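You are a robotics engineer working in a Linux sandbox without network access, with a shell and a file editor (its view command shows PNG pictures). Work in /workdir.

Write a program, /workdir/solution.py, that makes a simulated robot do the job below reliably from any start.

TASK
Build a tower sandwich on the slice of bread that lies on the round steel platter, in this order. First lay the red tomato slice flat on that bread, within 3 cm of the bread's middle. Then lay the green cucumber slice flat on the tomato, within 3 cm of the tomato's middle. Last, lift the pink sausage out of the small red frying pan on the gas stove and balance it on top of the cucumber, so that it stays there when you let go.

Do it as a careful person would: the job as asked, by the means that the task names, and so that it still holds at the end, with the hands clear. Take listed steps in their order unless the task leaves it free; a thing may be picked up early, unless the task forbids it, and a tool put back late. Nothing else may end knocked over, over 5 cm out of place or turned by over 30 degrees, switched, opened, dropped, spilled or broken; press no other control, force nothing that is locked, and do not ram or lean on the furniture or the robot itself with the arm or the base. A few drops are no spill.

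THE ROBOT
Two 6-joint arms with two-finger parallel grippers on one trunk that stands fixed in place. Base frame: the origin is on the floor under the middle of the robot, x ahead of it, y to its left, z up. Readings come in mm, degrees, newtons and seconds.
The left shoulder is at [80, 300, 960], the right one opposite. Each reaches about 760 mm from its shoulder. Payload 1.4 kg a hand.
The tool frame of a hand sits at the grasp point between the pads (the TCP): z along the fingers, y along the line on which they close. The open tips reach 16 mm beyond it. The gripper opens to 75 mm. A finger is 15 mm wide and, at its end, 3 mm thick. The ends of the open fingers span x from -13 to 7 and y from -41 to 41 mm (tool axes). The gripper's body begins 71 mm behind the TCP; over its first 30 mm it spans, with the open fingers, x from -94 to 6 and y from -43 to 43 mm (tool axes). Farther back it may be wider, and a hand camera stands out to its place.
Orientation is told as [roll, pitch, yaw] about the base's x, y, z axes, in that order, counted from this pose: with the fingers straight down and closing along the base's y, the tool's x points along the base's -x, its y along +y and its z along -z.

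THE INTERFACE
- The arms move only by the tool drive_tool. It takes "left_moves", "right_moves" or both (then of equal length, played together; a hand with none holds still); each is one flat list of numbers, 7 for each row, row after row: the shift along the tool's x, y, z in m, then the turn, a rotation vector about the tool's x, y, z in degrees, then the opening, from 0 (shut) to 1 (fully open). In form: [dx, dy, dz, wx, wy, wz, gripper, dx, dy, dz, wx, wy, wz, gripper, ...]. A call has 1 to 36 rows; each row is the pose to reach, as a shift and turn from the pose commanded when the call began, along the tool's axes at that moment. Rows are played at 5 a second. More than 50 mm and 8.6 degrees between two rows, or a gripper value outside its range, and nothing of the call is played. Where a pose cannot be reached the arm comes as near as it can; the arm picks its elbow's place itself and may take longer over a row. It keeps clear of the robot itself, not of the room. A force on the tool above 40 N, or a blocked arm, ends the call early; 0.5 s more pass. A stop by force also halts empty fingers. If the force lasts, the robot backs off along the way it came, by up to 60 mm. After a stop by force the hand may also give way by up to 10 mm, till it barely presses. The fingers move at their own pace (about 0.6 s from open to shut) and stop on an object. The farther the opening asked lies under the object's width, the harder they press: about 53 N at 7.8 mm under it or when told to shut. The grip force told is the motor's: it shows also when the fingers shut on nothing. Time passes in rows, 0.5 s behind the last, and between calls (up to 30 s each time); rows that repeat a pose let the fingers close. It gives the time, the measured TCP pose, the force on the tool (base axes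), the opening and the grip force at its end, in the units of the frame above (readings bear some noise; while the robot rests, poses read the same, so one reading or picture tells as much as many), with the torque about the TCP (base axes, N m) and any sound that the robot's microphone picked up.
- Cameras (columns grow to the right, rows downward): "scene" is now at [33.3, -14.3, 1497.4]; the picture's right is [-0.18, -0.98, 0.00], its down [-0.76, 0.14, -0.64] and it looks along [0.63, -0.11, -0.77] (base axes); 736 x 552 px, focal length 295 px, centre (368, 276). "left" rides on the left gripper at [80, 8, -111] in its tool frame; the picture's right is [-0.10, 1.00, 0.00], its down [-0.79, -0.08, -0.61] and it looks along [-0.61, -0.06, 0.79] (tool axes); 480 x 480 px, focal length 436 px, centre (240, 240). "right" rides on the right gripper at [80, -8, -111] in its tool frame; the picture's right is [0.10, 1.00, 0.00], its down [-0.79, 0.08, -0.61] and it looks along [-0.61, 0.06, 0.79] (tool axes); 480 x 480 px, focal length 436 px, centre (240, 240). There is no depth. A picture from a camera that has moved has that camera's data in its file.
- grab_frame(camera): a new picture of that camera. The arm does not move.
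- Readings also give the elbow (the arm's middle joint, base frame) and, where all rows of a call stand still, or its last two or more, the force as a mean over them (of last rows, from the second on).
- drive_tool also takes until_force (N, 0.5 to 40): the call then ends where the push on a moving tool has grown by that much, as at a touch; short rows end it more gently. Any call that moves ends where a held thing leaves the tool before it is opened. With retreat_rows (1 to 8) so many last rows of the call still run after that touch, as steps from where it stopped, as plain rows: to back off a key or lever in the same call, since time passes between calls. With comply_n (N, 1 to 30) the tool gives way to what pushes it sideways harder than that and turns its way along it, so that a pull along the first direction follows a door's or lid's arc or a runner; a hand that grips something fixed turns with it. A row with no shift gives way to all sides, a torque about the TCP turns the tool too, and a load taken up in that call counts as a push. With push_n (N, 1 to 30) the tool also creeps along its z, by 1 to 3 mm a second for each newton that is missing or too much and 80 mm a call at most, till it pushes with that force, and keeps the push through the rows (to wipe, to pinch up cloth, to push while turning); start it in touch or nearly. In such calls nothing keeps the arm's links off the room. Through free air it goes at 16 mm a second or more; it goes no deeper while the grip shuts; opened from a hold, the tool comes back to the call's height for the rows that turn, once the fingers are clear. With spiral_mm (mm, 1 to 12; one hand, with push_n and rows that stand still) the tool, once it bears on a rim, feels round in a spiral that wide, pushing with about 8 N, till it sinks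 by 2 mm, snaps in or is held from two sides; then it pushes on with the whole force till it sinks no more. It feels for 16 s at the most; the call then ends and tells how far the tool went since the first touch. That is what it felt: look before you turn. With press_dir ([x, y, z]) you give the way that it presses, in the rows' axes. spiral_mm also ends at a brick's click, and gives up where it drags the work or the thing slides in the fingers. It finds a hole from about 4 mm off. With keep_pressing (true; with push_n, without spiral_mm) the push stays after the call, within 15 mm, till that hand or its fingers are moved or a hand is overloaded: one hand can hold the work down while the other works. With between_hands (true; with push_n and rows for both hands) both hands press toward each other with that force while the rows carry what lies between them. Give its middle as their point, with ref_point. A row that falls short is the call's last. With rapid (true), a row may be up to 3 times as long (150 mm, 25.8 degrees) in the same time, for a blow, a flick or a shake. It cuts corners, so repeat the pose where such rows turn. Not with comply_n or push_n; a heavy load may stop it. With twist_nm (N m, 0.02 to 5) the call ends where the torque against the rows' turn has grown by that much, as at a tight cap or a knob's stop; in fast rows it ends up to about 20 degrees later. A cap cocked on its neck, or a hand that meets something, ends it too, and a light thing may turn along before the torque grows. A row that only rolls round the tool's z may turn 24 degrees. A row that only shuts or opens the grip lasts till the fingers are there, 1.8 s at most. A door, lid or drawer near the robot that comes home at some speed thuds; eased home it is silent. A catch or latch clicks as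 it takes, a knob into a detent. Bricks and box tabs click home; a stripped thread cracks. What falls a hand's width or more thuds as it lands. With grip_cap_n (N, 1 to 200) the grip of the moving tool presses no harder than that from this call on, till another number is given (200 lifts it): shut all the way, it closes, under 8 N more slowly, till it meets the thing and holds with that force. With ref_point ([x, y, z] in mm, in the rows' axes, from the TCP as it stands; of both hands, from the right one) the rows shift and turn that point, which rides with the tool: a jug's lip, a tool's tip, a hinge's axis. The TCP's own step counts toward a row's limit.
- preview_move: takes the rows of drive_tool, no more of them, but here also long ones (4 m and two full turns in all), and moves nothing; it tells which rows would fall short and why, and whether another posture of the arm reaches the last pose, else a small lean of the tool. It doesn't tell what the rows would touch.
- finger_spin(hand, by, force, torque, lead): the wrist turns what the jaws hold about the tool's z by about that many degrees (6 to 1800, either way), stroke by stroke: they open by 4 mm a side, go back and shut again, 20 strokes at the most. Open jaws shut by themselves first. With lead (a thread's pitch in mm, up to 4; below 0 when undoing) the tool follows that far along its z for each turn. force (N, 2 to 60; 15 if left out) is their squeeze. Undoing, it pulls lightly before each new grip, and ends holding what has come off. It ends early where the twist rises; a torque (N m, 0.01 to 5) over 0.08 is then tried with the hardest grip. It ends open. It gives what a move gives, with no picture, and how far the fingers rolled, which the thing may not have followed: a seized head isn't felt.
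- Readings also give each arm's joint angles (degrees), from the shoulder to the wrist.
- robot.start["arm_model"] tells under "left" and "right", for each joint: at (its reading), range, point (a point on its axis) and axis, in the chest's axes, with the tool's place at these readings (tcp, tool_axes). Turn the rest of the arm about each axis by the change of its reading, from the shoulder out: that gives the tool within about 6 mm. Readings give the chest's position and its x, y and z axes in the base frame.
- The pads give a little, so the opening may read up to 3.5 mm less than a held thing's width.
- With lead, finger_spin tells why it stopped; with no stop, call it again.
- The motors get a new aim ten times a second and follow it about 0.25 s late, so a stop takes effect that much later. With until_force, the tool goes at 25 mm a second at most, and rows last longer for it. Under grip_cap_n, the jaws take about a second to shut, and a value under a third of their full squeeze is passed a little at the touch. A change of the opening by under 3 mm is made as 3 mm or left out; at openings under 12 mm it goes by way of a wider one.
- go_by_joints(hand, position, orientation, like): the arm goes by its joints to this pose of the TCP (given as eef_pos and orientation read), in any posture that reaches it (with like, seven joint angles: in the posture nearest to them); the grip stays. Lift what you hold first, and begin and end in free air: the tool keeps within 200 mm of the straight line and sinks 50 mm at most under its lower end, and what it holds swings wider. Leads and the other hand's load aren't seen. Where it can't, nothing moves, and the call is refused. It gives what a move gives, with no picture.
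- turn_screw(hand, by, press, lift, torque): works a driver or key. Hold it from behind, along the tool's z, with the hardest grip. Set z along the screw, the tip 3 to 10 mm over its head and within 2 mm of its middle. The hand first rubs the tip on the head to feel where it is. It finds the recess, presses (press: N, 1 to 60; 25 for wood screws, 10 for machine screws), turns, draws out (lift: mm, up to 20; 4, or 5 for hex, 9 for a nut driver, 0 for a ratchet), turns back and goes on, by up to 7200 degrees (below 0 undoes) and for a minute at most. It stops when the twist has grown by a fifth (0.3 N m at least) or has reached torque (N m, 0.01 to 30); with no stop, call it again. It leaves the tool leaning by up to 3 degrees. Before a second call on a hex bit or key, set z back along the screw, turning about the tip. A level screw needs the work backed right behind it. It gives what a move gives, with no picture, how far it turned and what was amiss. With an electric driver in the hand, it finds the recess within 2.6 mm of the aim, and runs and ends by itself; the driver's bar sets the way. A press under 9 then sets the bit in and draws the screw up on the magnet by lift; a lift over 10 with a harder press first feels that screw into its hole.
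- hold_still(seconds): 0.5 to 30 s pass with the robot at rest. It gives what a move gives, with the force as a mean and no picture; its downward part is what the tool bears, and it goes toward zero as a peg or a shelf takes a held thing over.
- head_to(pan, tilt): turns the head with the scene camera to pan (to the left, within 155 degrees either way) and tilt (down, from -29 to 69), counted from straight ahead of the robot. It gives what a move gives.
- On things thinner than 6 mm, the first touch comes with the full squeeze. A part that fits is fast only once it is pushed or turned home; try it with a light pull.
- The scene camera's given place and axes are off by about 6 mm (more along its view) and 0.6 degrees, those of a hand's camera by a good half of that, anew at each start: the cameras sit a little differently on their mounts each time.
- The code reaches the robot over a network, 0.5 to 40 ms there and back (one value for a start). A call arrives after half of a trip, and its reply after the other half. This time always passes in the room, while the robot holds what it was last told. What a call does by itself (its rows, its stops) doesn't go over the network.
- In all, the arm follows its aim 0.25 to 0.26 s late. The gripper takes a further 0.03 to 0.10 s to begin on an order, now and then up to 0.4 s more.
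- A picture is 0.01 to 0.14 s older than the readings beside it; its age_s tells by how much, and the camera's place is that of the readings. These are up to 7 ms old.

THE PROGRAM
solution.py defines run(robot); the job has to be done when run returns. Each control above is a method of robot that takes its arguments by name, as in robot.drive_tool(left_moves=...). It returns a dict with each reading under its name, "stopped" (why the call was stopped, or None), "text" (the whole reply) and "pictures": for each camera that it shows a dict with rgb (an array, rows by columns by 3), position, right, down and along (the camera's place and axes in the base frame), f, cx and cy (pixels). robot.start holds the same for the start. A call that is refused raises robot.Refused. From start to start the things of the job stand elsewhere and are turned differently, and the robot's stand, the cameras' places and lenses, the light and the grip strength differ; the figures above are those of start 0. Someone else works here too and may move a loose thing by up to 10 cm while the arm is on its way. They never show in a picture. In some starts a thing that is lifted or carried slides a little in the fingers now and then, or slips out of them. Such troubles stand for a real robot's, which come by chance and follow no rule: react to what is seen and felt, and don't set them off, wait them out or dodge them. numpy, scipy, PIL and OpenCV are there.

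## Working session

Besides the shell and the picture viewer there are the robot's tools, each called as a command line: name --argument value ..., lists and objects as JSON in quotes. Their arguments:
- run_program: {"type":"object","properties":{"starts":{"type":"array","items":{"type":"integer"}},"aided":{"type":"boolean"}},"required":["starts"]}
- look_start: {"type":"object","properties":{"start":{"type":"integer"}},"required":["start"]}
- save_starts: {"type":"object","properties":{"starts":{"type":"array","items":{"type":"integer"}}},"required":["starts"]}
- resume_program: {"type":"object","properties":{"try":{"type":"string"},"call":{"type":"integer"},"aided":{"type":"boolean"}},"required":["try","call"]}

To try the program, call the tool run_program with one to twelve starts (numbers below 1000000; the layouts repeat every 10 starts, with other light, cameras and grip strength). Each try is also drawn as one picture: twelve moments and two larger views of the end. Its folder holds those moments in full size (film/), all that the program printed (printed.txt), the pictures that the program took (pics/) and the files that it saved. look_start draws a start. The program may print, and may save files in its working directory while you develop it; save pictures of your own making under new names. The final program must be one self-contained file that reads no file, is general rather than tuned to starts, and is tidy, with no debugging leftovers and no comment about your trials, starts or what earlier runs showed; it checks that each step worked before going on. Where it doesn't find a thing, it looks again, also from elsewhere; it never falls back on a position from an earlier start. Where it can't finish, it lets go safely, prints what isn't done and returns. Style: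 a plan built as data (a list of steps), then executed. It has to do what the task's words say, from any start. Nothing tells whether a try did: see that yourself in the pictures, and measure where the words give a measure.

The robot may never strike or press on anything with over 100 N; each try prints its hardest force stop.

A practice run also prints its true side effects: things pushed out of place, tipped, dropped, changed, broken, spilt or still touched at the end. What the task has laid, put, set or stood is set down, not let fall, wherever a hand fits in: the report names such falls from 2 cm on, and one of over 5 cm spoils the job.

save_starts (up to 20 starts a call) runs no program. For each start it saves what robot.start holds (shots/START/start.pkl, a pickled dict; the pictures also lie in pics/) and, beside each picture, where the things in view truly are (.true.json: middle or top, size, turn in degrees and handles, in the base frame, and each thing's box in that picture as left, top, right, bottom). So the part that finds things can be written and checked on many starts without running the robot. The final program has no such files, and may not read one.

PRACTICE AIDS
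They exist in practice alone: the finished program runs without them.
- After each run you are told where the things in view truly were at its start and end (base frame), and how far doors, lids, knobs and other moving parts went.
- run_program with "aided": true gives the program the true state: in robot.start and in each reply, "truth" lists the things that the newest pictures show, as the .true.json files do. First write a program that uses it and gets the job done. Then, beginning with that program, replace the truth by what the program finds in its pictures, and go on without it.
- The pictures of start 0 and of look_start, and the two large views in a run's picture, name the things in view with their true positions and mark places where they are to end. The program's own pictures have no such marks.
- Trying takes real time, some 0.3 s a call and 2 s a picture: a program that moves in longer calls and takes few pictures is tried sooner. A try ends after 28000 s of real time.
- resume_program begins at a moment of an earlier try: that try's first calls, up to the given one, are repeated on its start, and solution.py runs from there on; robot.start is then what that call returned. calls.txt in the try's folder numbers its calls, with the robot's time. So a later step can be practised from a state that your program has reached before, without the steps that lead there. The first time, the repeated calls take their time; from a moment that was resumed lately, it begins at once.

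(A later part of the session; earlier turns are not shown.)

```bash
cd /workdir/dev; ls; wc -l p*.py harness.py; cat p1_things.py p2_vision.py
```

```text
a1.py
base.py
build.sh
cal.py
cal2.py
cal3.py
col.py
e1.py
e2.py
e3.py
e4.py
harness.py
k1.py
k2.py
m1.py
m2.py
m3.py
m4.py
m5.py
p1_things.py
p2_vision.py
p3_arm.py
p4_kitchen.py
p5_cook.py
pics.py
res.py
sheet.py
show.py
t_plan.py
t_scene.py
v1.py
v2.py
  123 p1_things.py
  162 p2_vision.py
  184 p3_arm.py
  106 p4_kitchen.py
  372 p5_cook.py
   17 pics.py
   49 harness.py
 1013 total
"""Builds a tower sandwich: tomato on the bread, cucumber on the tomato, sausage on the cucumber.

The head camera tells roughly where things are, the hand camera guides the last centimetres, and
heights are found by touch. Lengths are in mm, angles in degrees, places in the base frame.
A hand pose is the array [x, y, z, yaw, tilt, lean]: with the last three at zero the fingers point
down; tilt swings them ahead, lean lifts one finger above the other.
"""
from contextlib import suppress
from dataclasses import dataclass

import cv2
import numpy as np
from scipy.optimize import least_squares
from scipy.spatial.transform import Rotation

UP = np.array([0.0, 0.0, 1.0])


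# ---------------------------------------------------------------- the things and the plan

@dataclass(frozen=True)
class Kind:
    """A thing's colour and shape: a flat core of half sides `core`, grown by `radius`."""
    name: str
    hue: tuple
    saturation: float
    radius: float
    height: float
    core: tuple = (0.0, 0.0)
    rolls: bool = False
    pale: bool = False

    @property
    def width(self):
        return 2 * (self.radius + self.core[1])

    @property
    def half_length(self):
        return self.radius + self.core[0]

    def surface(self):
        """Points on the thing's outside, about its middle."""
        rings = [(1.0, -1.0), (1.0, 1.0)]
        if self.rolls:
            rings = [(np.cos(a), np.sin(a)) for a in np.linspace(-1.5, 1.5, 11)]
        around = heading(np.arange(4, 360, 8))
        return np.vstack([around * self.radius * spread + np.sign(around) * [*self.core, 0]
                          + UP * rise * self.height / 2 for spread, rise in rings])


BREAD = Kind("bread", (31, 66), 0.08, 24.0, 2.0, core=(31.0, 31.0), pale=True)
TOMATO = Kind("tomato slice", (0, 13), 0.27, 27.8, 8.0)
CUCUMBER = Kind("cucumber slice", (58, 150), 0.11, 20.0, 6.0)
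SAUSAGE = Kind("sausage", (10.5, 25), 0.2, 9.5, 19.0, core=(30.5, 0.0), rolls=True)
JUG = Kind("jug", (-15, 4), 0.25, 32.0, 85.0)
FOOD = (BREAD, TOMATO, CUCUMBER, SAUSAGE)


@dataclass(frozen=True)
class Step:
    """Lay `thing` on `base`, with its middle at most `tolerance` from the middle of the base."""
    thing: Kind
    base: Kind
    tolerance: float


PLAN = [
    Step(TOMATO, BREAD, 22.0),
    Step(CUCUMBER, TOMATO, 16.0),
    Step(SAUSAGE, CUCUMBER, 19.0),
]

# Nominal sizes of the kitchenware; they give first guesses and room to keep, no more.
WORKTOP = 800.0
BOARD_TOP, BREAD_TOP = WORKTOP + 14, WORKTOP + 30
PLATTER_RIM, PLATTER_RADIUS = WORKTOP + 37, 112.0
STOVE_TOP, GRILL_TOP, BACK_ROW_TOP = WORKTOP + 70, WORKTOP + 150, WORKTOP + 330
PAN_FLOOR, PAN_RIM, PAN_RADIUS = WORKTOP + 93, WORKTOP + 130, 95.0
HANDLE_HEIGHT, HANDLE_END = WORKTOP + 137, 245.0
JUG_TOP, JUG_RADIUS = WORKTOP + 200, 60.0

GRIP_FORCE = 4.5
RELEASE_GAP = 2.0
MOST_TRIES = 12


class Trouble(Exception):
    """A part of a step did not work; the step may be tried again."""


def lying_on(kind):
    """The kinds that the plan lays over this one."""
    return [step.thing for index, step in enumerate(PLAN) if kind in [earlier.base for earlier in PLAN[:index + 1]]]


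def stack_height(kind):
    """Height of the top of this kind in the finished sandwich."""
    return BREAD_TOP + sum(layer.height for layer in FOOD[1:FOOD.index(kind) + 1])


def heading(yaw):
    """Level unit vector(s) of the given yaw."""
    angle = np.radians(yaw)
    return np.stack([np.cos(angle), np.sin(angle), np.zeros_like(angle)], axis=-1)


def bearing(vector):
    return np.degrees(np.arctan2(vector[..., 1], vector[..., 0]))


def wrap(angle, period=360):
    return (angle + period / 2) % period - period / 2


def apart(a, b):
    """Level distance of two places."""
    return float(np.hypot(a[0] - b[0], a[1] - b[1]))

def grid(*axes):
    """Every combination of the given values, as one flat array for each axis."""
    return [values.ravel() for values in np.meshgrid(*axes)]



# ---------------------------------------------------------------- seeing

@dataclass
class Sighting:
    kind: Kind
    middle: np.ndarray
    yaw: float = 0.0
    match: float = 1.0

    @property
    def top(self):
        return self.middle[2] + self.kind.height / 2

    @property
    def foot(self):
        return self.middle[2] - self.kind.height / 2


class View:
    """A white-balanced picture with its camera. `hidden` marks pixels that may hide a thing."""
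    DIRECTIONS = heading(np.arange(0, 360, 10))[:, :2].T

    def __init__(self, picture):
        self.origin = np.array(picture["position"], float)
        self.axes = np.array([picture["right"], picture["down"], picture["along"]], float)
        self.focal = picture["f"]
        self.centre = np.array([picture["cx"], picture["cy"]]) - 0.5
        rgb = cv2.GaussianBlur(picture["rgb"].astype(np.float32), (0, 0), 0.7)
        self.grey = rgb.mean(axis=2)
        self.washed_out = rgb.min(axis=2) > 232
        hsv = cv2.cvtColor(rgb / self.colour_cast(rgb) / 255, cv2.COLOR_RGB2HSV)
        self.hue, self.saturation, self.value = wrap(hsv[..., 0]), hsv[..., 1], hsv[..., 2]
        self.hidden = np.ones(self.grey.shape, np.uint8)
        self.hidden[1:-1, 1:-1] = 0

    @staticmethod
    def colour_cast(rgb):
        """The colour that the many grey surfaces have in this picture."""
        pixels = rgb[::3, ::3].reshape(-1, 3)
        pixels = pixels[(pixels.min(axis=1) > 45) & (pixels.max(axis=1) < 245)]
        tints = pixels / pixels.mean(axis=1, keepdims=True)
        cast = np.ones(3, np.float32)
        for tolerance in (0.13, 0.08, 0.05):
            near = np.abs(tints - cast).max(axis=1) < tolerance
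            if near.sum() > 50:
                cast = np.median(tints[near], axis=0)
        return cast

    def project(self, points):
        local = (points - self.origin) @ self.axes.T
        return self.centre + self.focal * local[..., :2] / np.maximum(local[..., 2:], 1.0)

    def ray(self, pixel):
        return np.append((pixel - self.centre) / self.focal, 1.0) @ self.axes

    def sample(self, image, points):
        u, v = np.moveaxis(np.rint(self.project(points)).astype(int), -1, 0)
        return image[np.clip(v, 0, image.shape[0] - 1), np.clip(u, 0, image.shape[1] - 1)]

    def shadow_of(self, points):
        """Mask of the pixels that the convex hull of these points covers."""
        mask = np.zeros_like(self.hidden)
        corners = np.clip(np.rint(self.project(points)), -5000, 5000).astype(np.int32)
        return cv2.fillConvexPoly(mask, cv2.convexHull(corners), 1)

    def coloured(self, kind, scale):
        """Mask of the kind's colour, rid of fringes; `scale` is in pixels per mm."""
        mask = ((self.hue > kind.hue[0]) & (self.hue < kind.hue[1]) & ~self.washed_out
                & (self.saturation * np.minimum(2 * self.value, 1) > kind.saturation))
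        fringe = np.clip(1.2 * scale, 1, 3)
        if kind.pale:
            mask = (mask & (self.value > 0.45)) | (self.grey > 225)
            fringe = 6 * scale
        brush = cv2.getStructuringElement(cv2.MORPH_ELLIPSE, (2 * int(fringe) + 1,) * 2)
        return cv2.morphologyEx(mask.astype(np.uint8), cv2.MORPH_OPEN, brush)

    def find(self, kind, guess, slack, within, cover=(), least=0.5):
        """Things of this kind at most `within` from `guess`, the best match first.

        `slack` tells how sure the guess is, sideways and in height. Kinds in `cover` may hide
        a part of the thing. At least the share `least` of its outline has to match.
        """
        scale = self.focal / np.linalg.norm(guess - self.origin)
        mask = self.coloured(kind, scale)
        hidden = self.hidden.copy()
        for other in cover:
            hidden |= self.coloured(other, scale) & (1 - mask)
        hidden = cv2.dilate(hidden, np.ones((2 * int(1.5 * scale) + 3,) * 2, np.uint8))
        count, labels, stats, _ = cv2.connectedComponentsWithStats(mask)
        sizes = stats[:, cv2.CC_STAT_AREA] / (kind.width * kind.half_length * scale ** 2)
        blobs = [labels == k for k in range(1, count) if 0.04 < sizes[k] < 12]
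        zone = self.shadow_of(guess + kind.surface() * 1.5) > 0
        parts = [blob for blob in blobs if (blob & zone).sum() > 0.5 * blob.sum()]
        if len(parts) > 1:
            blobs.append(np.any(parts, axis=0))
        found = [self.fit(kind, blob, hidden, guess, slack) for blob in blobs]
        found = [seen for seen in found
                 if seen and seen.match >= least and apart(seen.middle, guess) <= within]
        return sorted(found, key=lambda seen: -seen.match)

    def fit(self, kind, blob, hidden, guess, slack):
        """Places the kind's shape so that it reaches as far as the blob in every direction."""
        pixels = np.argwhere(blob)[:, ::-1]
        extent = pixels @ self.DIRECTIONS
        outermost = pixels[extent.argmax(axis=0)]
        visible = hidden[outermost[:, 1], outermost[:, 0]] == 0
        if visible.mean() < 0.3:
            return None
        reach = extent.max(axis=0)[visible] + 0.3
        size = np.ptp(extent, axis=0).max()
        noise = 0.45 + 0.008 * size
        surface = kind.surface()
        slack = np.array(slack)[[0, 0, 1]]

        def shape(place):
            return place[:3] + Rotation.from_rotvec(UP * np.radians(place[3])).apply(surface)

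        def misfit(place):
            outline = (self.project(shape(place)) @ self.DIRECTIONS[:, visible]).max(axis=0)
            return (outline - reach) / noise

        def residuals(place):
            gaps = misfit(place)
            return np.append(np.sign(gaps) * np.sqrt(np.log1p(gaps ** 2)), 3 * (place[:3] - guess) / slack)

        ray = self.ray((pixels.min(axis=0) + pixels.max(axis=0)) / 2)
        depths = [2 * kind.half_length * self.focal / size, (guess - self.origin) @ self.axes[2]]
        if ray[2] * (guess[2] - self.origin[2]) > 0:
            depths.append((guess[2] - self.origin[2]) / ray[2])
        yaws = np.arange(0, 180, 15) if kind.core[0] else [0]
        starts = [np.append(self.origin + depth * ray, yaw) for depth in depths for yaw in yaws]
        start = min(starts, key=lambda place: np.sum(residuals(place) ** 2))
        place = least_squares(residuals, start, max_nfev=40).x
        open_to_view = self.shadow_of(shape(place)) > hidden
        if not open_to_view.any() or (blob | self.washed_out)[open_to_view].mean() < 0.35:
            return None
        matching = np.sum(np.abs(misfit(place)) < 2.2)
        return Sighting(kind, place[:3], place[3], matching / max(visible.sum(), 0.65 * len(visible)))

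    def find_rim(self, near, height, radius, within):
        """Middle and contrast of the level circle with the clearest edge all the way round."""
        steps = np.arange(-within, within + 1, 4.0)
        middles = np.array([[near[0] + x, near[1] + y, height] for x in steps for y in steps
                            if np.hypot(x, y) <= within])
        around = heading(np.arange(0, 360, 6))
        rings = np.array([self.sample(self.grey, middles[:, None] + (radius + offset) * around)
                          for offset in (-5, -2.5, 0, 2.5, 5)])
        contrast = np.quantile(np.ptp(rings, axis=0) / rings.max(axis=0).clip(20), 0.2, axis=1)
        return middles[contrast.argmax()], contrast.max()

    def find_handle(self, pan):
        """Yaw of the red handle that leaves this pan, and the share of it that is red."""
        yaws = np.arange(0, 360, 1.0)
        along = np.linspace(PAN_RADIUS + 30, HANDLE_END - 10, 14)[:, None]
        points = [pan[0], pan[1], HANDLE_HEIGHT] + along * heading(yaws)[:, None]
        red = (self.hue > -20) & (self.hue < 5) & (self.saturation > 0.45)
        share = self.sample(red, points).mean(axis=1)
        best = share >= 0.9 * share.max()
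        return bearing(heading(yaws[best]).mean(axis=0)), share.max()
```

```bash
cd /workdir/dev; cat p3_arm.py p4_kitchen.py
```

```text
# ---------------------------------------------------------------- the arms

FINGERS_DOWN = np.diag([-1.0, 1.0, -1.0])
FULL_OPENING = 75.0
HAND_CAMERA = np.array([80.0, -8.0, -111.0])


def make_poses(places, yaw, tilt, lean):
    angles = np.stack(np.broadcast_arrays(yaw, tilt, lean), axis=-1)
    return np.concatenate(np.broadcast_arrays(places, angles), axis=-1).astype(float)


def tool_axes(poses):
    """The tool's axes, as columns, at the given pose(s)."""
    angles = poses[..., [3, 5, 4]] * [1, 1, -1]
    return Rotation.from_euler("ZXY", angles, degrees=True).as_matrix() @ FINGERS_DOWN


def on_hand(poses, points):
    """Where these tool-frame points are at the given pose(s)."""
    return poses[..., None, :3] + points @ np.swapaxes(tool_axes(poses), -1, -2)


def shifted(poses, shift):
    return np.concatenate([poses[..., :3] + shift, poses[..., 3:]], axis=-1)


def raised(poses, rise, back=0.0):
    """Poses lifted in the plane of the pads; a tilted hand draws back by the share `back`."""
    yaw, tilt, lean = np.moveaxis(poses[..., 3:, None], -2, 0)
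    way = (UP + np.tan(np.radians(lean)) * heading(yaw[..., 0] - 90)
           - back * np.sin(np.radians(tilt)) * heading(yaw[..., 0]))
    return shifted(poses, rise * way)


def finger_corners(opening, side):
    """Tool-frame corners of one finger: its tip's two first, then those of its root."""
    inner = opening / 2
    return np.array([[7, inner + 2, 16], [-8, inner + 2, 16], [6, inner + 27, -60], [-90, inner + 27, -60],
                     [6, inner, -60], [-90, inner, -60]]) * [1, side, 1]


def hand_shape(opening):
    """Balls (x, y, z, radius in the tool frame) that outline the right hand and its camera."""
    edges = [((0, -4, -140, 8), (87, -9, -120, 8)), ((-44, 0, -125, 35), (-44, 0, -195, 45))]
    for side in (-1, 1):
        front, rear, front_root, rear_root = np.c_[finger_corners(opening, side)[:4], np.zeros(4)]
        edges += [(front, front_root), (rear, rear_root), (front_root, rear_root),
                  (front_root, (6, 43 * side, -100, 0)), (rear_root, (-94, 43 * side, -100, 0)),
                  ((2, 39 * side, -97, 4), (2, 0, -97, 4))]
    return np.vstack([np.linspace(a, b, 7) for a, b in edges] + [(87, -9, -120, 19)])


class Linkage:
    """The arm's joints, to tell which poses it reaches."""
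    JOINTS = [0, 1, 3, 4, 5, 6]
    ELBOW = 2

    def __init__(self, start, side):
        model = start["arm_model"][side]
        chest, axes = np.array(start["chest position"]), np.array(start["chest axes"])
        self.rest, self.limits, pivots, hinges = (np.array(model[key])[self.JOINTS]
                                                  for key in ("at", "range", "point", "axis"))
        self.pivots = chest + pivots @ axes
        self.hinges = hinges @ axes / np.linalg.norm(hinges, axis=1, keepdims=True)
        self.tcp = chest + np.array(model["tcp"]) @ axes
        self.tool = Rotation.from_matrix((np.array(model["tool_axes"]) @ axes).T).as_matrix()
        self.base = self.pivots[0] * [1, 1, 0]

    def forward(self, angles):
        """The TCP, the tool's axes and the Jacobian for each row of joint angles."""
        turn, shift = np.tile(np.eye(3), (len(angles), 1, 1)), np.zeros((len(angles), 3))
        pivots, hinges = [], []
        for pivot, hinge, change in zip(self.pivots, self.hinges, np.radians(angles - self.rest).T):
            pivots.append(turn @ pivot + shift)
            hinges.append(turn @ hinge)
            turn = turn @ Rotation.from_rotvec(change[:, None] * hinge).as_matrix()
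            shift = pivots[-1] - turn @ pivot
        tcp = turn @ self.tcp + shift
        jacobian = np.concatenate([np.cross(hinges, tcp - np.array(pivots)), 200 * np.array(hinges)], axis=2)
        return tcp, turn @ self.tool, jacobian.transpose(1, 2, 0)

    def reaches(self, poses, spare):
        """Which poses are reached with `spare` degrees left in each joint and a bent elbow."""
        low, high = self.limits[:, 0] + spare, self.limits[:, 1] - spare
        low[self.ELBOW] = 22 + 3 * spare
        angles = np.tile(self.rest, (len(poses), 1))
        angles[:, 0] += self.hinges[0, 2] * (bearing(poses[:, :3] - self.base) - bearing(self.tcp - self.base))
        wanted = tool_axes(poses)
        for _ in range(16):
            tcp, tool, jacobian = self.forward(angles)
            twist = Rotation.from_matrix(wanted @ tool.transpose(0, 2, 1)).as_rotvec()
            error = np.c_[poses[:, :3] - tcp, 200 * twist]
            transposed = jacobian.transpose(0, 2, 1)
            step = np.linalg.solve(transposed @ jacobian + 100 * np.eye(6), transposed @ error[..., None])[..., 0]
            step /= np.maximum(1, 2.5 * np.abs(step).max(axis=1, keepdims=True))
            angles = np.clip(angles + np.degrees(step), low, high)
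        return np.linalg.norm(error, axis=1) < 1


class Arm:
    """Drives one arm. `aim` is the pose last commanded, `pose` the one last measured."""

    def __init__(self, robot, side):
        self.robot, self.side = robot, side
        self.linkage = Linkage(robot.start, side)
        self.base = self.linkage.base
        self.read(robot.start)
        self.aim, self.opening = self.pose, FULL_OPENING

    def read(self, reply):
        turn = Rotation.from_euler("xyz", reply[f"{self.side}_orientation"], degrees=True)
        yaw, lean, pitch = turn.as_euler("ZXY", degrees=True)
        self.pose = np.array([*reply[f"{self.side}_eef_pos"], yaw, -pitch, lean])
        self.width = reply[f"{self.side}_width"]

    def azimuth(self, places):
        return bearing(places[..., :3] - self.base)

    def drive(self, *path, stride=30.0, rest=0, **options):
        """Moves the aim through these poses, and rests there for `rest` rows."""
        poses = [self.aim]
        for pose in path:
            change = np.abs(pose - poses[-1])
            rows = max(np.linalg.norm(change[:3]) / stride, change[3:].sum() / 8, 1)
            poses += list(np.linspace(poses[-1], pose, int(np.ceil(rows)) + 1)[1:])
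        poses = np.array(poses[1:] + poses[-1:] * rest)
        for batch in np.array_split(poses, int(np.ceil(len(poses) / 36))):
            axes = tool_axes(self.aim)
            rows = np.c_[(batch[:, :3] - self.aim[:3]) @ axes / 1000,
                         Rotation.from_matrix(axes.T @ tool_axes(batch)).as_rotvec(degrees=True),
                         np.full(len(batch), self.opening / FULL_OPENING)]
            reply = self.robot.drive_tool(**{f"{self.side}_moves": rows.ravel().tolist()}, **options)
            self.read(reply)
            self.aim = batch[-1]
            if reply["stopped"] or "out of reach" in reply["text"]:
                self.aim = self.pose
            if reply["stopped"]:
                raise Trouble(reply["stopped"].split(";")[0])

    def set_opening(self, opening, rest=2):
        self.opening = float(np.clip(opening, 0, FULL_OPENING))
        self.drive(self.aim, rest=rest, grip_cap_n=GRIP_FORCE)

    def descend(self, pose, lowest, has_met):
        """Lowers the hand toward this pose in small steps, down to the height `lowest`.

        It ends sooner where `has_met` says so of the lags, which are how far the hand stayed above
        its aim after each step. Returns how much of the last lag is due to a touch.
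        """
        self.drive(self.aim + raised(pose, 16) - self.pose)
        lags = []
        while self.pose[2] > lowest + 0.7 and len(lags) < 30:
            drift = raised(pose, self.pose[2] - pose[2]) - self.pose
            steering = 0.6 if self.pose[2] > pose[2] + 5 else 0.2
            step = np.clip(self.pose[2] - lowest, 1.5, 3.0)
            self.drive(raised(self.aim + steering * drift * [1, 1, 0, 0, 0, 0], -step))
            lags.append(self.pose[2] - self.aim[2])
            if len(lags) > 2 and has_met(lags):
                return lags[-1] - min(lags[-4:])
        return 0.0

    def touch_down(self, pose):
        """Sets the fingertips on a hard surface near this pose; returns the lag that presses them."""
        press = self.descend(pose, pose[2] - 22, lambda lags: lags[-1] - lags[-3] > 4.7)
        if not press:
            raise Trouble("the fingers met nothing where they should have touched down")
        return press

    def ease_down(self, pose):
        """Lowers the hand to this pose over soft food, and no farther than to a first light touch."""
        return self.descend(pose, pose[2], lambda lags: lags[-1] - min(lags[-4:]) > 4.5)

    def ease_off(self, press):
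        if press:
            self.drive(raised(self.aim, press + 1))

    def swing(self, azimuth, height=1020.0, tilt=0.0):
        """Turns the arm, drawn in and high above the worktop, to this azimuth."""
        azimuths = np.linspace(self.azimuth(self.aim), azimuth, 10)
        path = make_poses(self.base + 235 * heading(azimuths) + UP * height, azimuths, tilt, 0.0)
        self.drive(*path[1:], rest=1)


# ---------------------------------------------------------------- the room to move in

@dataclass
class Obstacle:
    """All that lies within `radius` of a level line, or of a ring round it, between two heights."""
    start: np.ndarray
    end: np.ndarray
    top: float
    radius: float = 0.0
    ring: float = 0.0
    bottom: float = 0.0

    def distance(self, points):
        line, offset = (self.end - self.start)[:2], points[..., :2] - self.start[:2]
        along = np.clip(offset @ line / max(line @ line, 1), 0, 1)
        beside = np.abs(np.linalg.norm(offset - along[..., None] * line, axis=-1) - self.ring) - self.radius
        above = np.maximum(points[..., 2] - self.top, self.bottom - points[..., 2])
        return np.hypot(beside.clip(0), above.clip(0)) + np.maximum(beside, above).clip(max=0)


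class Kitchen:
    """What has been seen where, and how much room it leaves the arm."""

    def __init__(self, base):
        self.base = base
        self.things = {}
        self.misses = []
        self.platter = self.pan = self.stove = None
        self.handle_yaw = 180.0

    def in_pan(self, place):
        return self.pan is not None and apart(place, self.pan) < PAN_RADIUS

    def on_platter(self, place):
        return self.platter is not None and apart(place, self.platter) < PLATTER_RADIUS

    def candidates(self, view, kind, foot, height_slack, **options):
        """Sightings on the worktop before the arm; those that came to nothing before come last."""
        guess = self.base + [380, 0, foot + kind.height / 2]
        found = view.find(kind, guess, (np.inf, height_slack), 480, **options)
        return sorted((seen for seen in found if seen.middle[0] > self.base[0] + 90), key=lambda seen: -seen.match
                      + 0.25 * sum(kind is missed.kind and apart(seen.middle, missed.middle) < 25
                                   for missed in self.misses))

    def recognise(self, view, kind, height_slack):
        """Finds a thing anywhere in the view, and notes the platter or pan that it lies on."""
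        if kind is BREAD:
            slices = [(seen, *view.find_rim(seen.middle, PLATTER_RIM, PLATTER_RADIUS, 40))
                      for seen in self.candidates(view, kind, BREAD_TOP - kind.height, height_slack)]
            seen, platter, contrast = max(slices, key=lambda entry: entry[2], default=(None, None, 0))
            if contrast < 0.1:
                return None
            self.platter = platter
            return seen
        if kind is SAUSAGE:
            for seen in self.candidates(view, kind, PAN_FLOOR, height_slack):
                pan, contrast = view.find_rim(seen.middle, PAN_RIM, PAN_RADIUS, 64)
                handle_yaw, redness = view.find_handle(pan)
                if contrast > 0.15 and redness > 0.6:
                    self.pan, self.handle_yaw = pan, handle_yaw
                    self.stove = pan if self.stove is None else self.stove
                    return seen
            if self.pan is None:
                return None
        found = self.candidates(view, kind, BOARD_TOP - 7, height_slack, cover=lying_on(kind),
                                least=0.3 if kind is JUG else 0.6)
        return found[0] if found else None

    def obstacles(self, ignoring):
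        """The arm's own foot, the kitchenware, and the food but for the kinds in `ignoring`."""
        base, platter, pan = self.base, self.platter, self.pan
        found = [Obstacle(base, base, 1010, 70), Obstacle(base + [0, -60, 0], base + [0, 60, 0], 865, 112)]
        if platter is not None:
            found.append(Obstacle(platter, platter, PLATTER_RIM, ring=PLATTER_RADIUS))
        if pan is not None:
            found.append(Obstacle(pan, pan, PAN_RIM, 3, ring=PAN_RADIUS - 3))
            for start, rise in ((PAN_RADIUS + 10, 4), (PAN_RADIUS + 55, 13), (PAN_RADIUS + 80, 21)):
                ends = pan + np.outer([start, HANDLE_END], heading(self.handle_yaw))
                found.append(Obstacle(*ends, PAN_RIM + rise, 12, bottom=PAN_RIM - 20))
            for start, end, top in (((-138, 150), (-138, -330), STOVE_TOP), ((-123, 154), (-123, 700), GRILL_TOP),
                                    ((-123, 154), (200, 154), GRILL_TOP), ((-50, 165), (-50, 700), BACK_ROW_TOP),
                                    ((-123, -330), (-123, -800), BACK_ROW_TOP)):
                found.append(Obstacle(self.stove[:2] + start, self.stove[:2] + end, top))
            found.append(Obstacle(self.stove + [20, 0, 0], self.stove + [20, -200, 0], STOVE_TOP, 145))
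        for kind, seen in self.things.items():
            if kind is JUG:
                found.append(Obstacle(seen.middle, seen.middle, JUG_TOP, JUG_RADIUS))
            elif kind not in ignoring:
                half = (kind.core[0] - kind.core[1]) * heading(seen.yaw)
                radius = kind.radius + 1.2 * kind.core[1]
                found.append(Obstacle(seen.middle - half, seen.middle + half, seen.top, radius))
        return found

    def clearance(self, poses, balls, ignoring=(), floor=WORKTOP):
        """The least room round these tool-frame balls at each pose."""
        points = on_hand(poses, balls[:, :3])
        gaps = [obstacle.distance(points) for obstacle in self.obstacles(ignoring)] + [points[..., 2] - floor]
        return (np.min(gaps, axis=0) - balls[:, 3]).min(axis=-1)

    def in_sight(self, cameras, seen):
        """Whether no kitchenware stands between each camera and the ends of the thing."""
        ends = seen.middle + np.outer([-1, 1], seen.kind.half_length * heading(seen.yaw))
        lines = np.linspace(ends, cameras[:, None], 30)[2:]
        return np.min([obstacle.distance(lines) for obstacle in self.obstacles(FOOD)], axis=(0, 1, 3)) > 5
```

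```bash
cd /workdir/dev; cat p5_cook.py harness.py
```

```text
# ---------------------------------------------------------------- planning the hand's poses

def pinch_point(tilt):
    """The spot between the fingertips, in the tool frame, that belongs over a thing's middle."""
    return np.stack(np.broadcast_arrays(np.minimum(tilt / 6, 6.0), 0.0, 16.0), axis=-1)


def opening_for(kind):
    return min(kind.width + 28, FULL_OPENING)


def hovering(poses, kind):
    """Poses from which the thing is seen between the fingers, and from which they go down."""
    return raised(poses, 20 + 1.5 * kind.height, back=0.45)


def lowest_tip(poses, opening):
    """Height of the lowest corner of the fingertips."""
    tips = np.vstack([finger_corners(opening, side)[:2] for side in (-1, 1)])
    return on_hand(poses, tips)[..., 2].min(axis=-1)


def on_surface(place, height, yaw, tilt, lean, opening):
    """Poses with the pinch point over this place and the lower fingertip at this height."""
    poses = make_poses(place, yaw, tilt, lean)
    poses = shifted(poses, -(tool_axes(poses) @ pinch_point(poses[:, 4])[..., None])[..., 0])
    return raised(poses, height - lowest_tip(poses, opening)[:, None])


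class Planner:
    """Chooses poses and paths that the arm reaches and that keep clear of the kitchen."""

    def __init__(self, arm, kitchen):
        self.arm, self.kitchen = arm, kitchen

    def ranked(self, poses, cost, kind, opening, foot):
        """Indices of the workable poses for a thing that rests at the height `foot`, the best first."""
        kitchen, shape = self.kitchen, hand_shape(opening)
        room = np.minimum(kitchen.clearance(poses, shape, FOOD, floor=0),
                          kitchen.clearance(poses, shape[shape[:, 3] > 0], FOOD, floor=BOARD_TOP))
        indices = np.flatnonzero(room > 4)
        beneath = [other for other, seen in kitchen.things.items() if other is kind or seen.top < foot + 5]
        cost = cost + 2 * (18 - np.minimum(room, kitchen.clearance(poses, shape, beneath, floor=0))).clip(0)
        if len(indices):
            both = np.vstack([poses[indices], hovering(poses[indices], kind)])
            easy, possible = (self.arm.linkage.reaches(both, spare).reshape(2, -1).all(axis=0) for spare in (6, 2))
            cost[indices] += 25 * ~easy
            indices = indices[possible]
        return indices[np.argsort(cost[indices])]

    def grip(self, seen, goal, shunned=()):
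        """A pose for taking the thing, such that the hand can lay it at `goal` as it lay."""
        kind, natural = seen.kind, self.arm.azimuth(seen.middle)
        if kind.rolls:
            yaws = natural + wrap(seen.yaw - natural, 180) + np.array([-180, 0, 180])
            yaw, tilt, lean, short = grid(yaws[np.abs(yaws - natural) < 110], np.arange(0, 61, 3),
                                          np.arange(-24, 25, 4), [0, 7, 14])
        else:
            yaw, tilt, lean, short = grid(natural + np.arange(-90, 91, 10), np.arange(0, 46, 3), [0], [0])
        poses = on_surface(seen.middle - short[:, None] * heading(yaw), seen.foot, yaw, tilt, lean, opening_for(kind))
        cost = tilt + 1.2 * np.abs(lean) + 0.12 * np.abs(yaw - natural) + 0.7 * short
        for earlier in shunned:
            cost += 30 * (np.abs(wrap(yaw - earlier[3], 180)) < 35) * (not kind.rolls)
        hopeless = set()
        for pose in poses[self.ranked(poses, cost, kind, opening_for(kind), seen.foot)]:
            if tuple(pose[4:]) not in hopeless:
                with suppress(Trouble):
                    self.lay(kind, goal + 25 * heading(self.arm.azimuth(goal)), pose)
                    return pose
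                hopeless.add(tuple(pose[4:]))
        raise Trouble(f"the hand has no way to take the {kind.name} where it lies")

    def lay(self, kind, goal, grip, leeway=0):
        """A pose for setting a thing down on `goal`, tilted at most `leeway` more than its `grip`."""
        turn, extra = grid(np.arange(-72, 73, 6), np.arange(0, leeway + 1, 3))
        poses = on_surface(goal, goal[2], self.arm.azimuth(goal) + turn, grip[4] + extra, grip[5], kind.width)
        order = self.ranked(poses, 0.4 * np.abs(turn) + 10 * extra, kind, kind.width + 20, goal[2])
        if not len(order):
            raise Trouble(f"the hand has no way to lay the {kind.name} down")
        return poses[order[0]]

    def viewpoint(self, seen, like, balls):
        """A pose, turned much like the pose `like`, from which the hand camera sees the thing well."""
        turn, tilt, slant, distance = grid([-40, -20, 0, 20, 40], like[4] + np.arange(-30, 31, 5),
                                           [17, 22, 27], np.arange(210, 400, 30))
        sight = HAND_CAMERA + distance[:, None] * np.c_[-np.sin(np.radians(slant)), 0 * slant, np.cos(np.radians(slant))]
        poses = make_poses(seen.middle, like[3] + turn, tilt, like[5])
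        poses = shifted(poses, -(tool_axes(poses) @ sight[..., None])[..., 0])
        cameras = on_hand(poses, HAND_CAMERA[None])[:, 0]
        outline = (seen.middle - cameras)[:, None] + seen.kind.half_length * heading(np.arange(0, 360, 45))
        outline = outline @ tool_axes(poses)
        fit = ((np.degrees(np.arctan2(-outline[..., 0], outline[..., 2])).min(axis=1) > 11.5)
               & (tilt > -6) & (tilt + slant < 62) & (self.kitchen.clearance(poses, balls) > 18)
               & self.kitchen.in_sight(cameras, seen))
        if fit.any():
            fit[fit] = self.arm.linkage.reaches(poses[fit], 4)
        if not fit.any():
            raise Trouble(f"the hand camera has no view of the {seen.kind.name}")
        cost = distance + 3 * np.abs(tilt - like[4]) + 2 * np.abs(turn) - 2 * slant
        return poses[fit][cost[fit].argmin()]

    def path(self, goal, balls):
        """A low way round the arm's foot to this pose, rising over whatever stands between."""
        arm, start = self.arm, self.arm.pose
        count = int(max(np.linalg.norm(goal[:3] - start[:3]) / 20, np.abs(goal[3:] - start[3:]).sum() / 6)) + 3
        share = np.linspace(0, 1, count)
        poses = np.linspace(start, goal, count)
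        outward = heading(np.linspace(arm.azimuth(start), arm.azimuth(goal), count))
        radius = np.linspace(apart(start, arm.base), apart(goal, arm.base), count)
        ends = self.kitchen.clearance(np.array([start, goal]), balls) - 2
        margin = np.minimum(25, np.minimum(ends[0] + 6 * np.arange(count), ends[1] + 6 * np.arange(count)[::-1]))
        rises = np.arange(0, 220, 7.0)
        bulge = np.minimum(1, 4 * np.minimum(share, 1 - share))
        slopes = 18 * np.abs(np.subtract.outer(np.arange(count), np.arange(count)))
        options = []
        for pull in (0, 25, 50, 80, 120, 180, -40, -80):
            poses[:, :2] = (arm.base + (radius - pull * bulge)[:, None] * outward)[:, :2]
            lifted = shifted(np.repeat(poses[:, None], len(rises), axis=1), rises[:, None] * UP)
            clear = self.kitchen.clearance(lifted.reshape(-1, 6), balls).reshape(count, -1) >= margin[:, None]
            rise = (rises[clear.argmax(axis=1)] - slopes).max(axis=1)
            path = shifted(poses, rise[:, None] * UP)
            if (self.kitchen.clearance(path, balls) >= margin - 3).all() and arm.linkage.reaches(path[1:-1], 1).all():
                toward_edge = max(0, min(start[0], goal[0]) - 25 - path[:, 0].min())
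                options.append((rise.max() + 0.25 * abs(pull) + 2 * toward_edge, path))
                if rise.max() < 15:
                    break
        if not options:
            raise Trouble("the arm has no clear way to its goal")
        return [*min(options, key=lambda option: option[0])[1], goal]


# ---------------------------------------------------------------- doing the job

@dataclass
class Load:
    """What the hand holds, how it was taken, and where its middle is in the tool frame."""
    kind: Kind
    grip: np.ndarray
    middle: np.ndarray
    width: float


class Cook:
    HEAD_POSES = ((-18, 52), (-40, 60), (5, 45))
    SEARCH_AZIMUTHS = (-35, 0, 35)
    PARKED_AZIMUTH = 88

    def __init__(self, robot):
        self.robot = robot
        self.arm, self.idle_arm = Arm(robot, "right"), Arm(robot, "left")
        self.kitchen = Kitchen(self.arm.base)
        self.planner = Planner(self.arm, self.kitchen)
        self.things = self.kitchen.things
        self.load = None
        self.done = set()
        self.failed_grips = []

    # ---- moving

    def outline(self):
        """Balls round the hand and what it holds."""
        if self.load is None:
            return hand_shape(self.arm.width)
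        kind, grip = self.load.kind, self.load.grip
        surface = Rotation.from_rotvec(UP * np.radians(grip[3])).apply(kind.surface()[::5])
        held = self.load.middle + surface @ tool_axes(grip)
        return np.vstack([hand_shape(self.arm.width), np.c_[held, np.zeros(len(held))]])

    def travel(self, goal):
        offset = self.arm.aim - self.arm.pose
        path = self.planner.path(goal, self.outline())
        shares = np.linspace(1, 0, len(path))
        self.arm.drive(*[pose + share * offset for pose, share in zip(path, shares)][1:], rest=1)
        self.check_load()

    def park(self):
        """Takes the working hand up and out of the head camera's view."""
        arm = self.arm
        if arm.pose[2] < 990 or apart(arm.pose, arm.base) > 300:
            azimuth = np.clip(arm.azimuth(arm.pose), -40, 30)
            self.travel(make_poses(arm.base + 235 * heading(azimuth) + UP * 1020, azimuth, 0.0, 0.0))
        arm.swing(-self.PARKED_AZIMUTH)

    def check_load(self):
        if self.load and self.arm.width < self.load.width - 0.4 * self.load.kind.width:
            raise Trouble(f"the {self.load.kind.name} slipped out of the hand")

    # ---- looking

    def picture(self, camera):
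        view = View(self.robot.grab_frame(camera=camera)["pictures"][camera])
        if camera == self.arm.side:
            for side in (-1, 1):
                view.hidden |= view.shadow_of(on_hand(self.arm.pose, finger_corners(self.arm.width, side)))
        return view

    def survey(self, step):
        """Finds what the step needs: with the head first, then with the hand from several sides."""
        wanted = [kind for kind in (*FOOD, JUG) if not (self.is_stacked(kind) and kind in self.things)]
        needed = {BREAD, step.thing, step.base}

        def note(view, height_slack):
            for kind in list(wanted):
                seen = self.kitchen.recognise(view, kind, height_slack)
                if seen:
                    self.things[kind] = seen
                    wanted.remove(kind)
            return not needed.intersection(wanted)

        self.park()
        for pan, tilt in self.HEAD_POSES:
            self.robot.head_to(pan=pan, tilt=tilt)
            if note(self.picture("scene"), 3):
                return
        for azimuth in self.SEARCH_AZIMUTHS:
            self.arm.swing(azimuth, tilt=8.0)
            if note(self.picture(self.arm.side), 10):
                return
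        raise Trouble("not found: " + ", ".join(kind.name for kind in needed.intersection(wanted)))

    def is_stacked(self, kind):
        return kind is BREAD or any(step.thing is kind for step in self.done)

    def sight(self, view, kind, slack, within):
        """Looks for a thing near where it was last seen, and notes where it is now."""
        guess = self.things[kind].middle.copy()
        if self.is_stacked(kind):
            guess[2] = stack_height(kind) - kind.height / 2
        found = view.find(kind, guess, slack, within, lying_on(kind))
        if not found:
            return None
        shift = (found[0].middle - guess) * [1, 1, 0]
        if kind is SAUSAGE and self.kitchen.in_pan(guess) and np.linalg.norm(shift) < 45:
            self.kitchen.pan = self.kitchen.pan + shift
        self.things[kind] = found[0]
        return found[0]

    def approach(self, target, like, needed):
        """Brings the hand camera near `target`, from one side or another, till it sees the needed kinds."""
        for turn in (0, 25):
            self.travel(self.planner.viewpoint(self.things[target], like + [0, 0, 0, turn, 0, 0], self.outline()))
            view = self.picture(self.arm.side)
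            missing = [kind for kind in needed if not self.sight(view, kind, (60, 7), 130)]
            if not missing:
                return view
        self.kitchen.misses += [self.things.pop(kind) for kind in missing]
        self.done -= {step for step in PLAN if step.thing in missing}
        raise Trouble(f"the {missing[0].name} is not where it was seen")

    # ---- taking and laying

    def pick_up(self, kind, goal):
        arm = self.arm
        arm.set_opening(opening_for(kind), rest=0)
        self.approach(kind, self.planner.grip(self.things[kind], goal, self.failed_grips), [kind])
        planned = self.things[kind]
        grip = self.planner.grip(planned, goal, self.failed_grips)
        self.failed_grips.append(grip)
        self.travel(hovering(grip, kind))
        seen = self.sight(self.picture(arm.side), kind, (8, 6), 25)
        if not seen:
            raise Trouble(f"the {kind.name} is no longer under the hand")
        grip = shifted(grip, seen.middle - planned.middle)
        press = arm.ease_down(grip) if self.kitchen.on_platter(grip) else arm.touch_down(grip)
        if kind.rolls:
            arm.set_opening(kind.width + 8)
        arm.ease_off(press)
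        arm.set_opening(0, rest=6)
        if not kind.width - 11 < arm.width < kind.width + 5:
            raise Trouble(f"the fingers did not close on the {kind.name}")
        middle = np.append(seen.middle[:2], lowest_tip(arm.pose, arm.width) + kind.height / 2)
        self.load = Load(kind, arm.pose, (middle - arm.pose[:3]) @ tool_axes(arm.pose) * [1, 0, 1], arm.width)
        del self.things[kind]
        self.failed_grips.clear()
        self.lift(kind)
        self.check_load()

    def lift(self, kind):
        """Rises from a surface to where the hand may travel."""
        low = self.arm.aim
        self.arm.drive(raised(low, 22), raised(hovering(low, kind), 6), stride=10, rest=1)

    def release_pose(self, base, like):
        """The pose, turned like this one, that has the load just above the middle of `base`."""
        place = self.things[base].middle - tool_axes(like) @ self.load.middle
        pose = np.append(place, like[3:])
        pose[2] += stack_height(base) + RELEASE_GAP - lowest_tip(pose, self.load.width)
        return pose

    def lay_on(self, base):
        arm, load = self.arm, self.load
        self.approach(base, self.planner.lay(load.kind, self.top_of(base), load.grip, leeway=6), [base])
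        pose = self.planner.lay(load.kind, self.top_of(base), load.grip, leeway=6)
        self.travel(hovering(self.release_pose(base, pose), load.kind))
        view = self.picture(arm.side)
        self.sight(view, base, (8, 5), 25)
        held = view.find(load.kind, on_hand(arm.pose, load.middle[None])[0], (12, 3), 30)
        if held:
            load.middle = (held[0].middle - arm.pose[:3]) @ tool_axes(arm.pose)
        self.set_down(self.release_pose(base, pose))

    def set_down(self, pose):
        """Lowers the load to this pose, lets go and rises."""
        arm, load = self.arm, self.load
        arm.ease_off(arm.ease_down(pose))
        self.check_load()
        self.things[load.kind] = Sighting(load.kind, on_hand(arm.pose, load.middle[None])[0], arm.pose[3])
        self.load = None
        arm.set_opening(load.kind.width + 18)
        self.lift(load.kind)

    def inspect(self, step, yaw):
        """Whether the step's thing is seen to lie on its base; earlier steps are checked again."""
        self.arm.set_opening(FULL_OPENING, rest=0)
        view = self.approach(BREAD, make_poses(np.zeros(3), yaw, 5.0, 0.0), [step.thing, step.base])
        upper, lower = self.things[step.thing], self.things[step.base]
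        for earlier in PLAN[PLAN.index(step)::-1]:
            if earlier is not step:
                upper, lower = lower, self.sight(view, earlier.base, (30, 5), 70)
            if upper and lower:
                lies_right = apart(upper.middle, lower.middle) <= earlier.tolerance
                (self.done.add if lies_right else self.done.discard)(earlier)
        return step in self.done

    def top_of(self, kind):
        return np.append(self.things[kind].middle[:2], stack_height(kind))

    def carry_out(self, step):
        self.survey(step)
        goal = self.top_of(step.base)
        if apart(self.things[step.thing].middle, goal) < 45 and self.inspect(step, self.arm.azimuth(goal)):
            return
        self.pick_up(step.thing, goal)
        self.lay_on(step.base)
        if not self.inspect(step, self.arm.pose[3]):
            raise Trouble(f"the {step.thing.name} is not in its place on the {step.base.name}")

    def let_go(self):
        """Puts back what the hand still holds, and lifts the open hand off whatever it touches."""
        arm, load = self.arm, self.load
        with suppress(Trouble, self.robot.Refused):
            arm.drive(arm.aim, rest=2)
            self.check_load()
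            if load:
                self.travel(hovering(load.grip, load.kind))
                self.set_down(raised(load.grip, RELEASE_GAP))
                return
        self.load = None
        with suppress(Trouble, self.robot.Refused):
            arm.set_opening(max(arm.opening, arm.width + 18))
            if self.kitchen.clearance(arm.pose[None], self.outline(), floor=BOARD_TOP)[0] < 15 or self.kitchen.in_pan(arm.pose):
                arm.drive(raised(arm.aim, 30, back=0.45), stride=10)


def run(robot):
    cook = Cook(robot)
    cook.idle_arm.swing(cook.PARKED_AZIMUTH - 20)
    for _ in range(MOST_TRIES):
        step = next((step for step in PLAN if step not in cook.done), None)
        if step is None:
            break
        try:
            cook.carry_out(step)
            print(f"The {step.thing.name} lies on the {step.base.name}.")
        except (Trouble, robot.Refused) as trouble:
            print(f"Trouble with the {step.thing.name}: {trouble}.")
            cook.let_go()
    with suppress(Trouble, robot.Refused):
        cook.park()
    for step in PLAN:
        if step not in cook.done:
            print(f"Not done: the {step.thing.name} does not lie on the {step.base.name}.")


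# ======== development harness
import pickle, traceback
np.set_printoptions(suppress=True, precision=1, linewidth=200)
_run = run
LOG = []; TRUTH = {}; DBG = open('debug.txt', 'w')
def dbg(*a): print(*a, file=DBG, flush=True)
NAMES = {'slice of tomato': TOMATO, 'slice of cucumber': CUCUMBER, 'sausage': SAUSAGE, 'slice of bread': BREAD}
class Spy:
    def __init__(s, r): s.r = r; s.start = r.start; s.Refused = r.Refused; s.n = 0
    def __getattr__(s, name):
        def call(**kw):
            out = getattr(s.r, name)(**kw); s.n += 1
            for t in out.get('truth') or []:
                if t['name'] in NAMES and not ('bread' in t['name'] and (t['centre'][2] > 900 or t['centre'][1] > 200)):
                    if name == 'grab_frame': TRUTH[NAMES[t['name']]] = np.array(t['centre'])
            LOG.append(dict(out, call=name, n=s.n))
            if name == 'grab_frame': dbg(f'#{s.n} pic', kw['camera'])
            if name == 'drive_tool' and 'right_moves' in kw:
                s.last = out
                if out['stopped'] or 'reach' in out['text'] or 'sound' in out['text']: dbg(f'#{s.n} !!', out['stopped'], [l for l in out['text'].split('\n') if 'reach' in l or 'sound' in l])
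            return out
        return call
def _wrap(cls, name, show):
    f = getattr(cls, name)
    def g(self, *a, **k):
        try: out = f(self, *a, **k)
        except Trouble as e: dbg(name, 'TROUBLE', e); raise
        show(self, out, *a, **k); return out
    setattr(cls, name, g)
def _seen(s): return None if s is None else f'{s.middle} y{s.yaw:.0f} m{s.match:.2f} err{s.middle - TRUTH[s.kind] if s.kind in TRUTH else ""}'
_wrap(Arm, 'drive', lambda s, o, *a, **k: s.side == 'right' and dbg(f'  #{s.robot.n} t{s.robot.last["t"]:.0f} at', s.pose, 'lag', (s.pose - s.aim)[:3], 'w', s.width, 'F', s.robot.last['right_ft_force'], s.robot.last['right_gripper_force']))
_wrap(Kitchen, 'recognise', lambda s, o, v, kind, *a: dbg('recognise', kind.name, _seen(o)))
_wrap(Cook, 'sight', lambda s, o, v, kind, *a: dbg('sight', kind.name, _seen(o)))
_wrap(Planner, 'grip', lambda s, o, *a: dbg('GRIP', o))
_wrap(Planner, 'viewpoint', lambda s, o, *a: dbg('VIEW', o))
_wrap(Planner, 'path', lambda s, o, *a: dbg('PATH', len(o), 'zmax', max(p[2] for p in o).round()))
_wrap(Cook, 'release_pose', lambda s, o, *a: dbg('OVER', o, 'load', s.load.middle))
def _down(s, o, p, *a):
    s.robot.grab_frame(camera='right')
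    dbg('DOWN', s.pose, 'off', (s.pose - p), f'press {o:.1f} tip {lowest_tip(s.pose, s.width):.1f} w {s.width}', {k.name[:3]: v.tolist() for k, v in TRUTH.items() if apart(v, s.pose) < 70})
_wrap(Arm, 'descend', _down)
_wrap(Cook, 'inspect', lambda s, o, st, *a: dbg('INSPECT', st.thing.name, o, {k.name[:3]: v.tolist() for k, v in TRUTH.items() if apart(v, TRUTH.get(BREAD, v)) < 130}))
def run(robot):
    spy = Spy(robot)
    try: _run(spy)
    except Exception: traceback.print_exc(); dbg(traceback.format_exc())
    pickle.dump([robot.start] + LOG, open('log.pkl', 'wb'))
```

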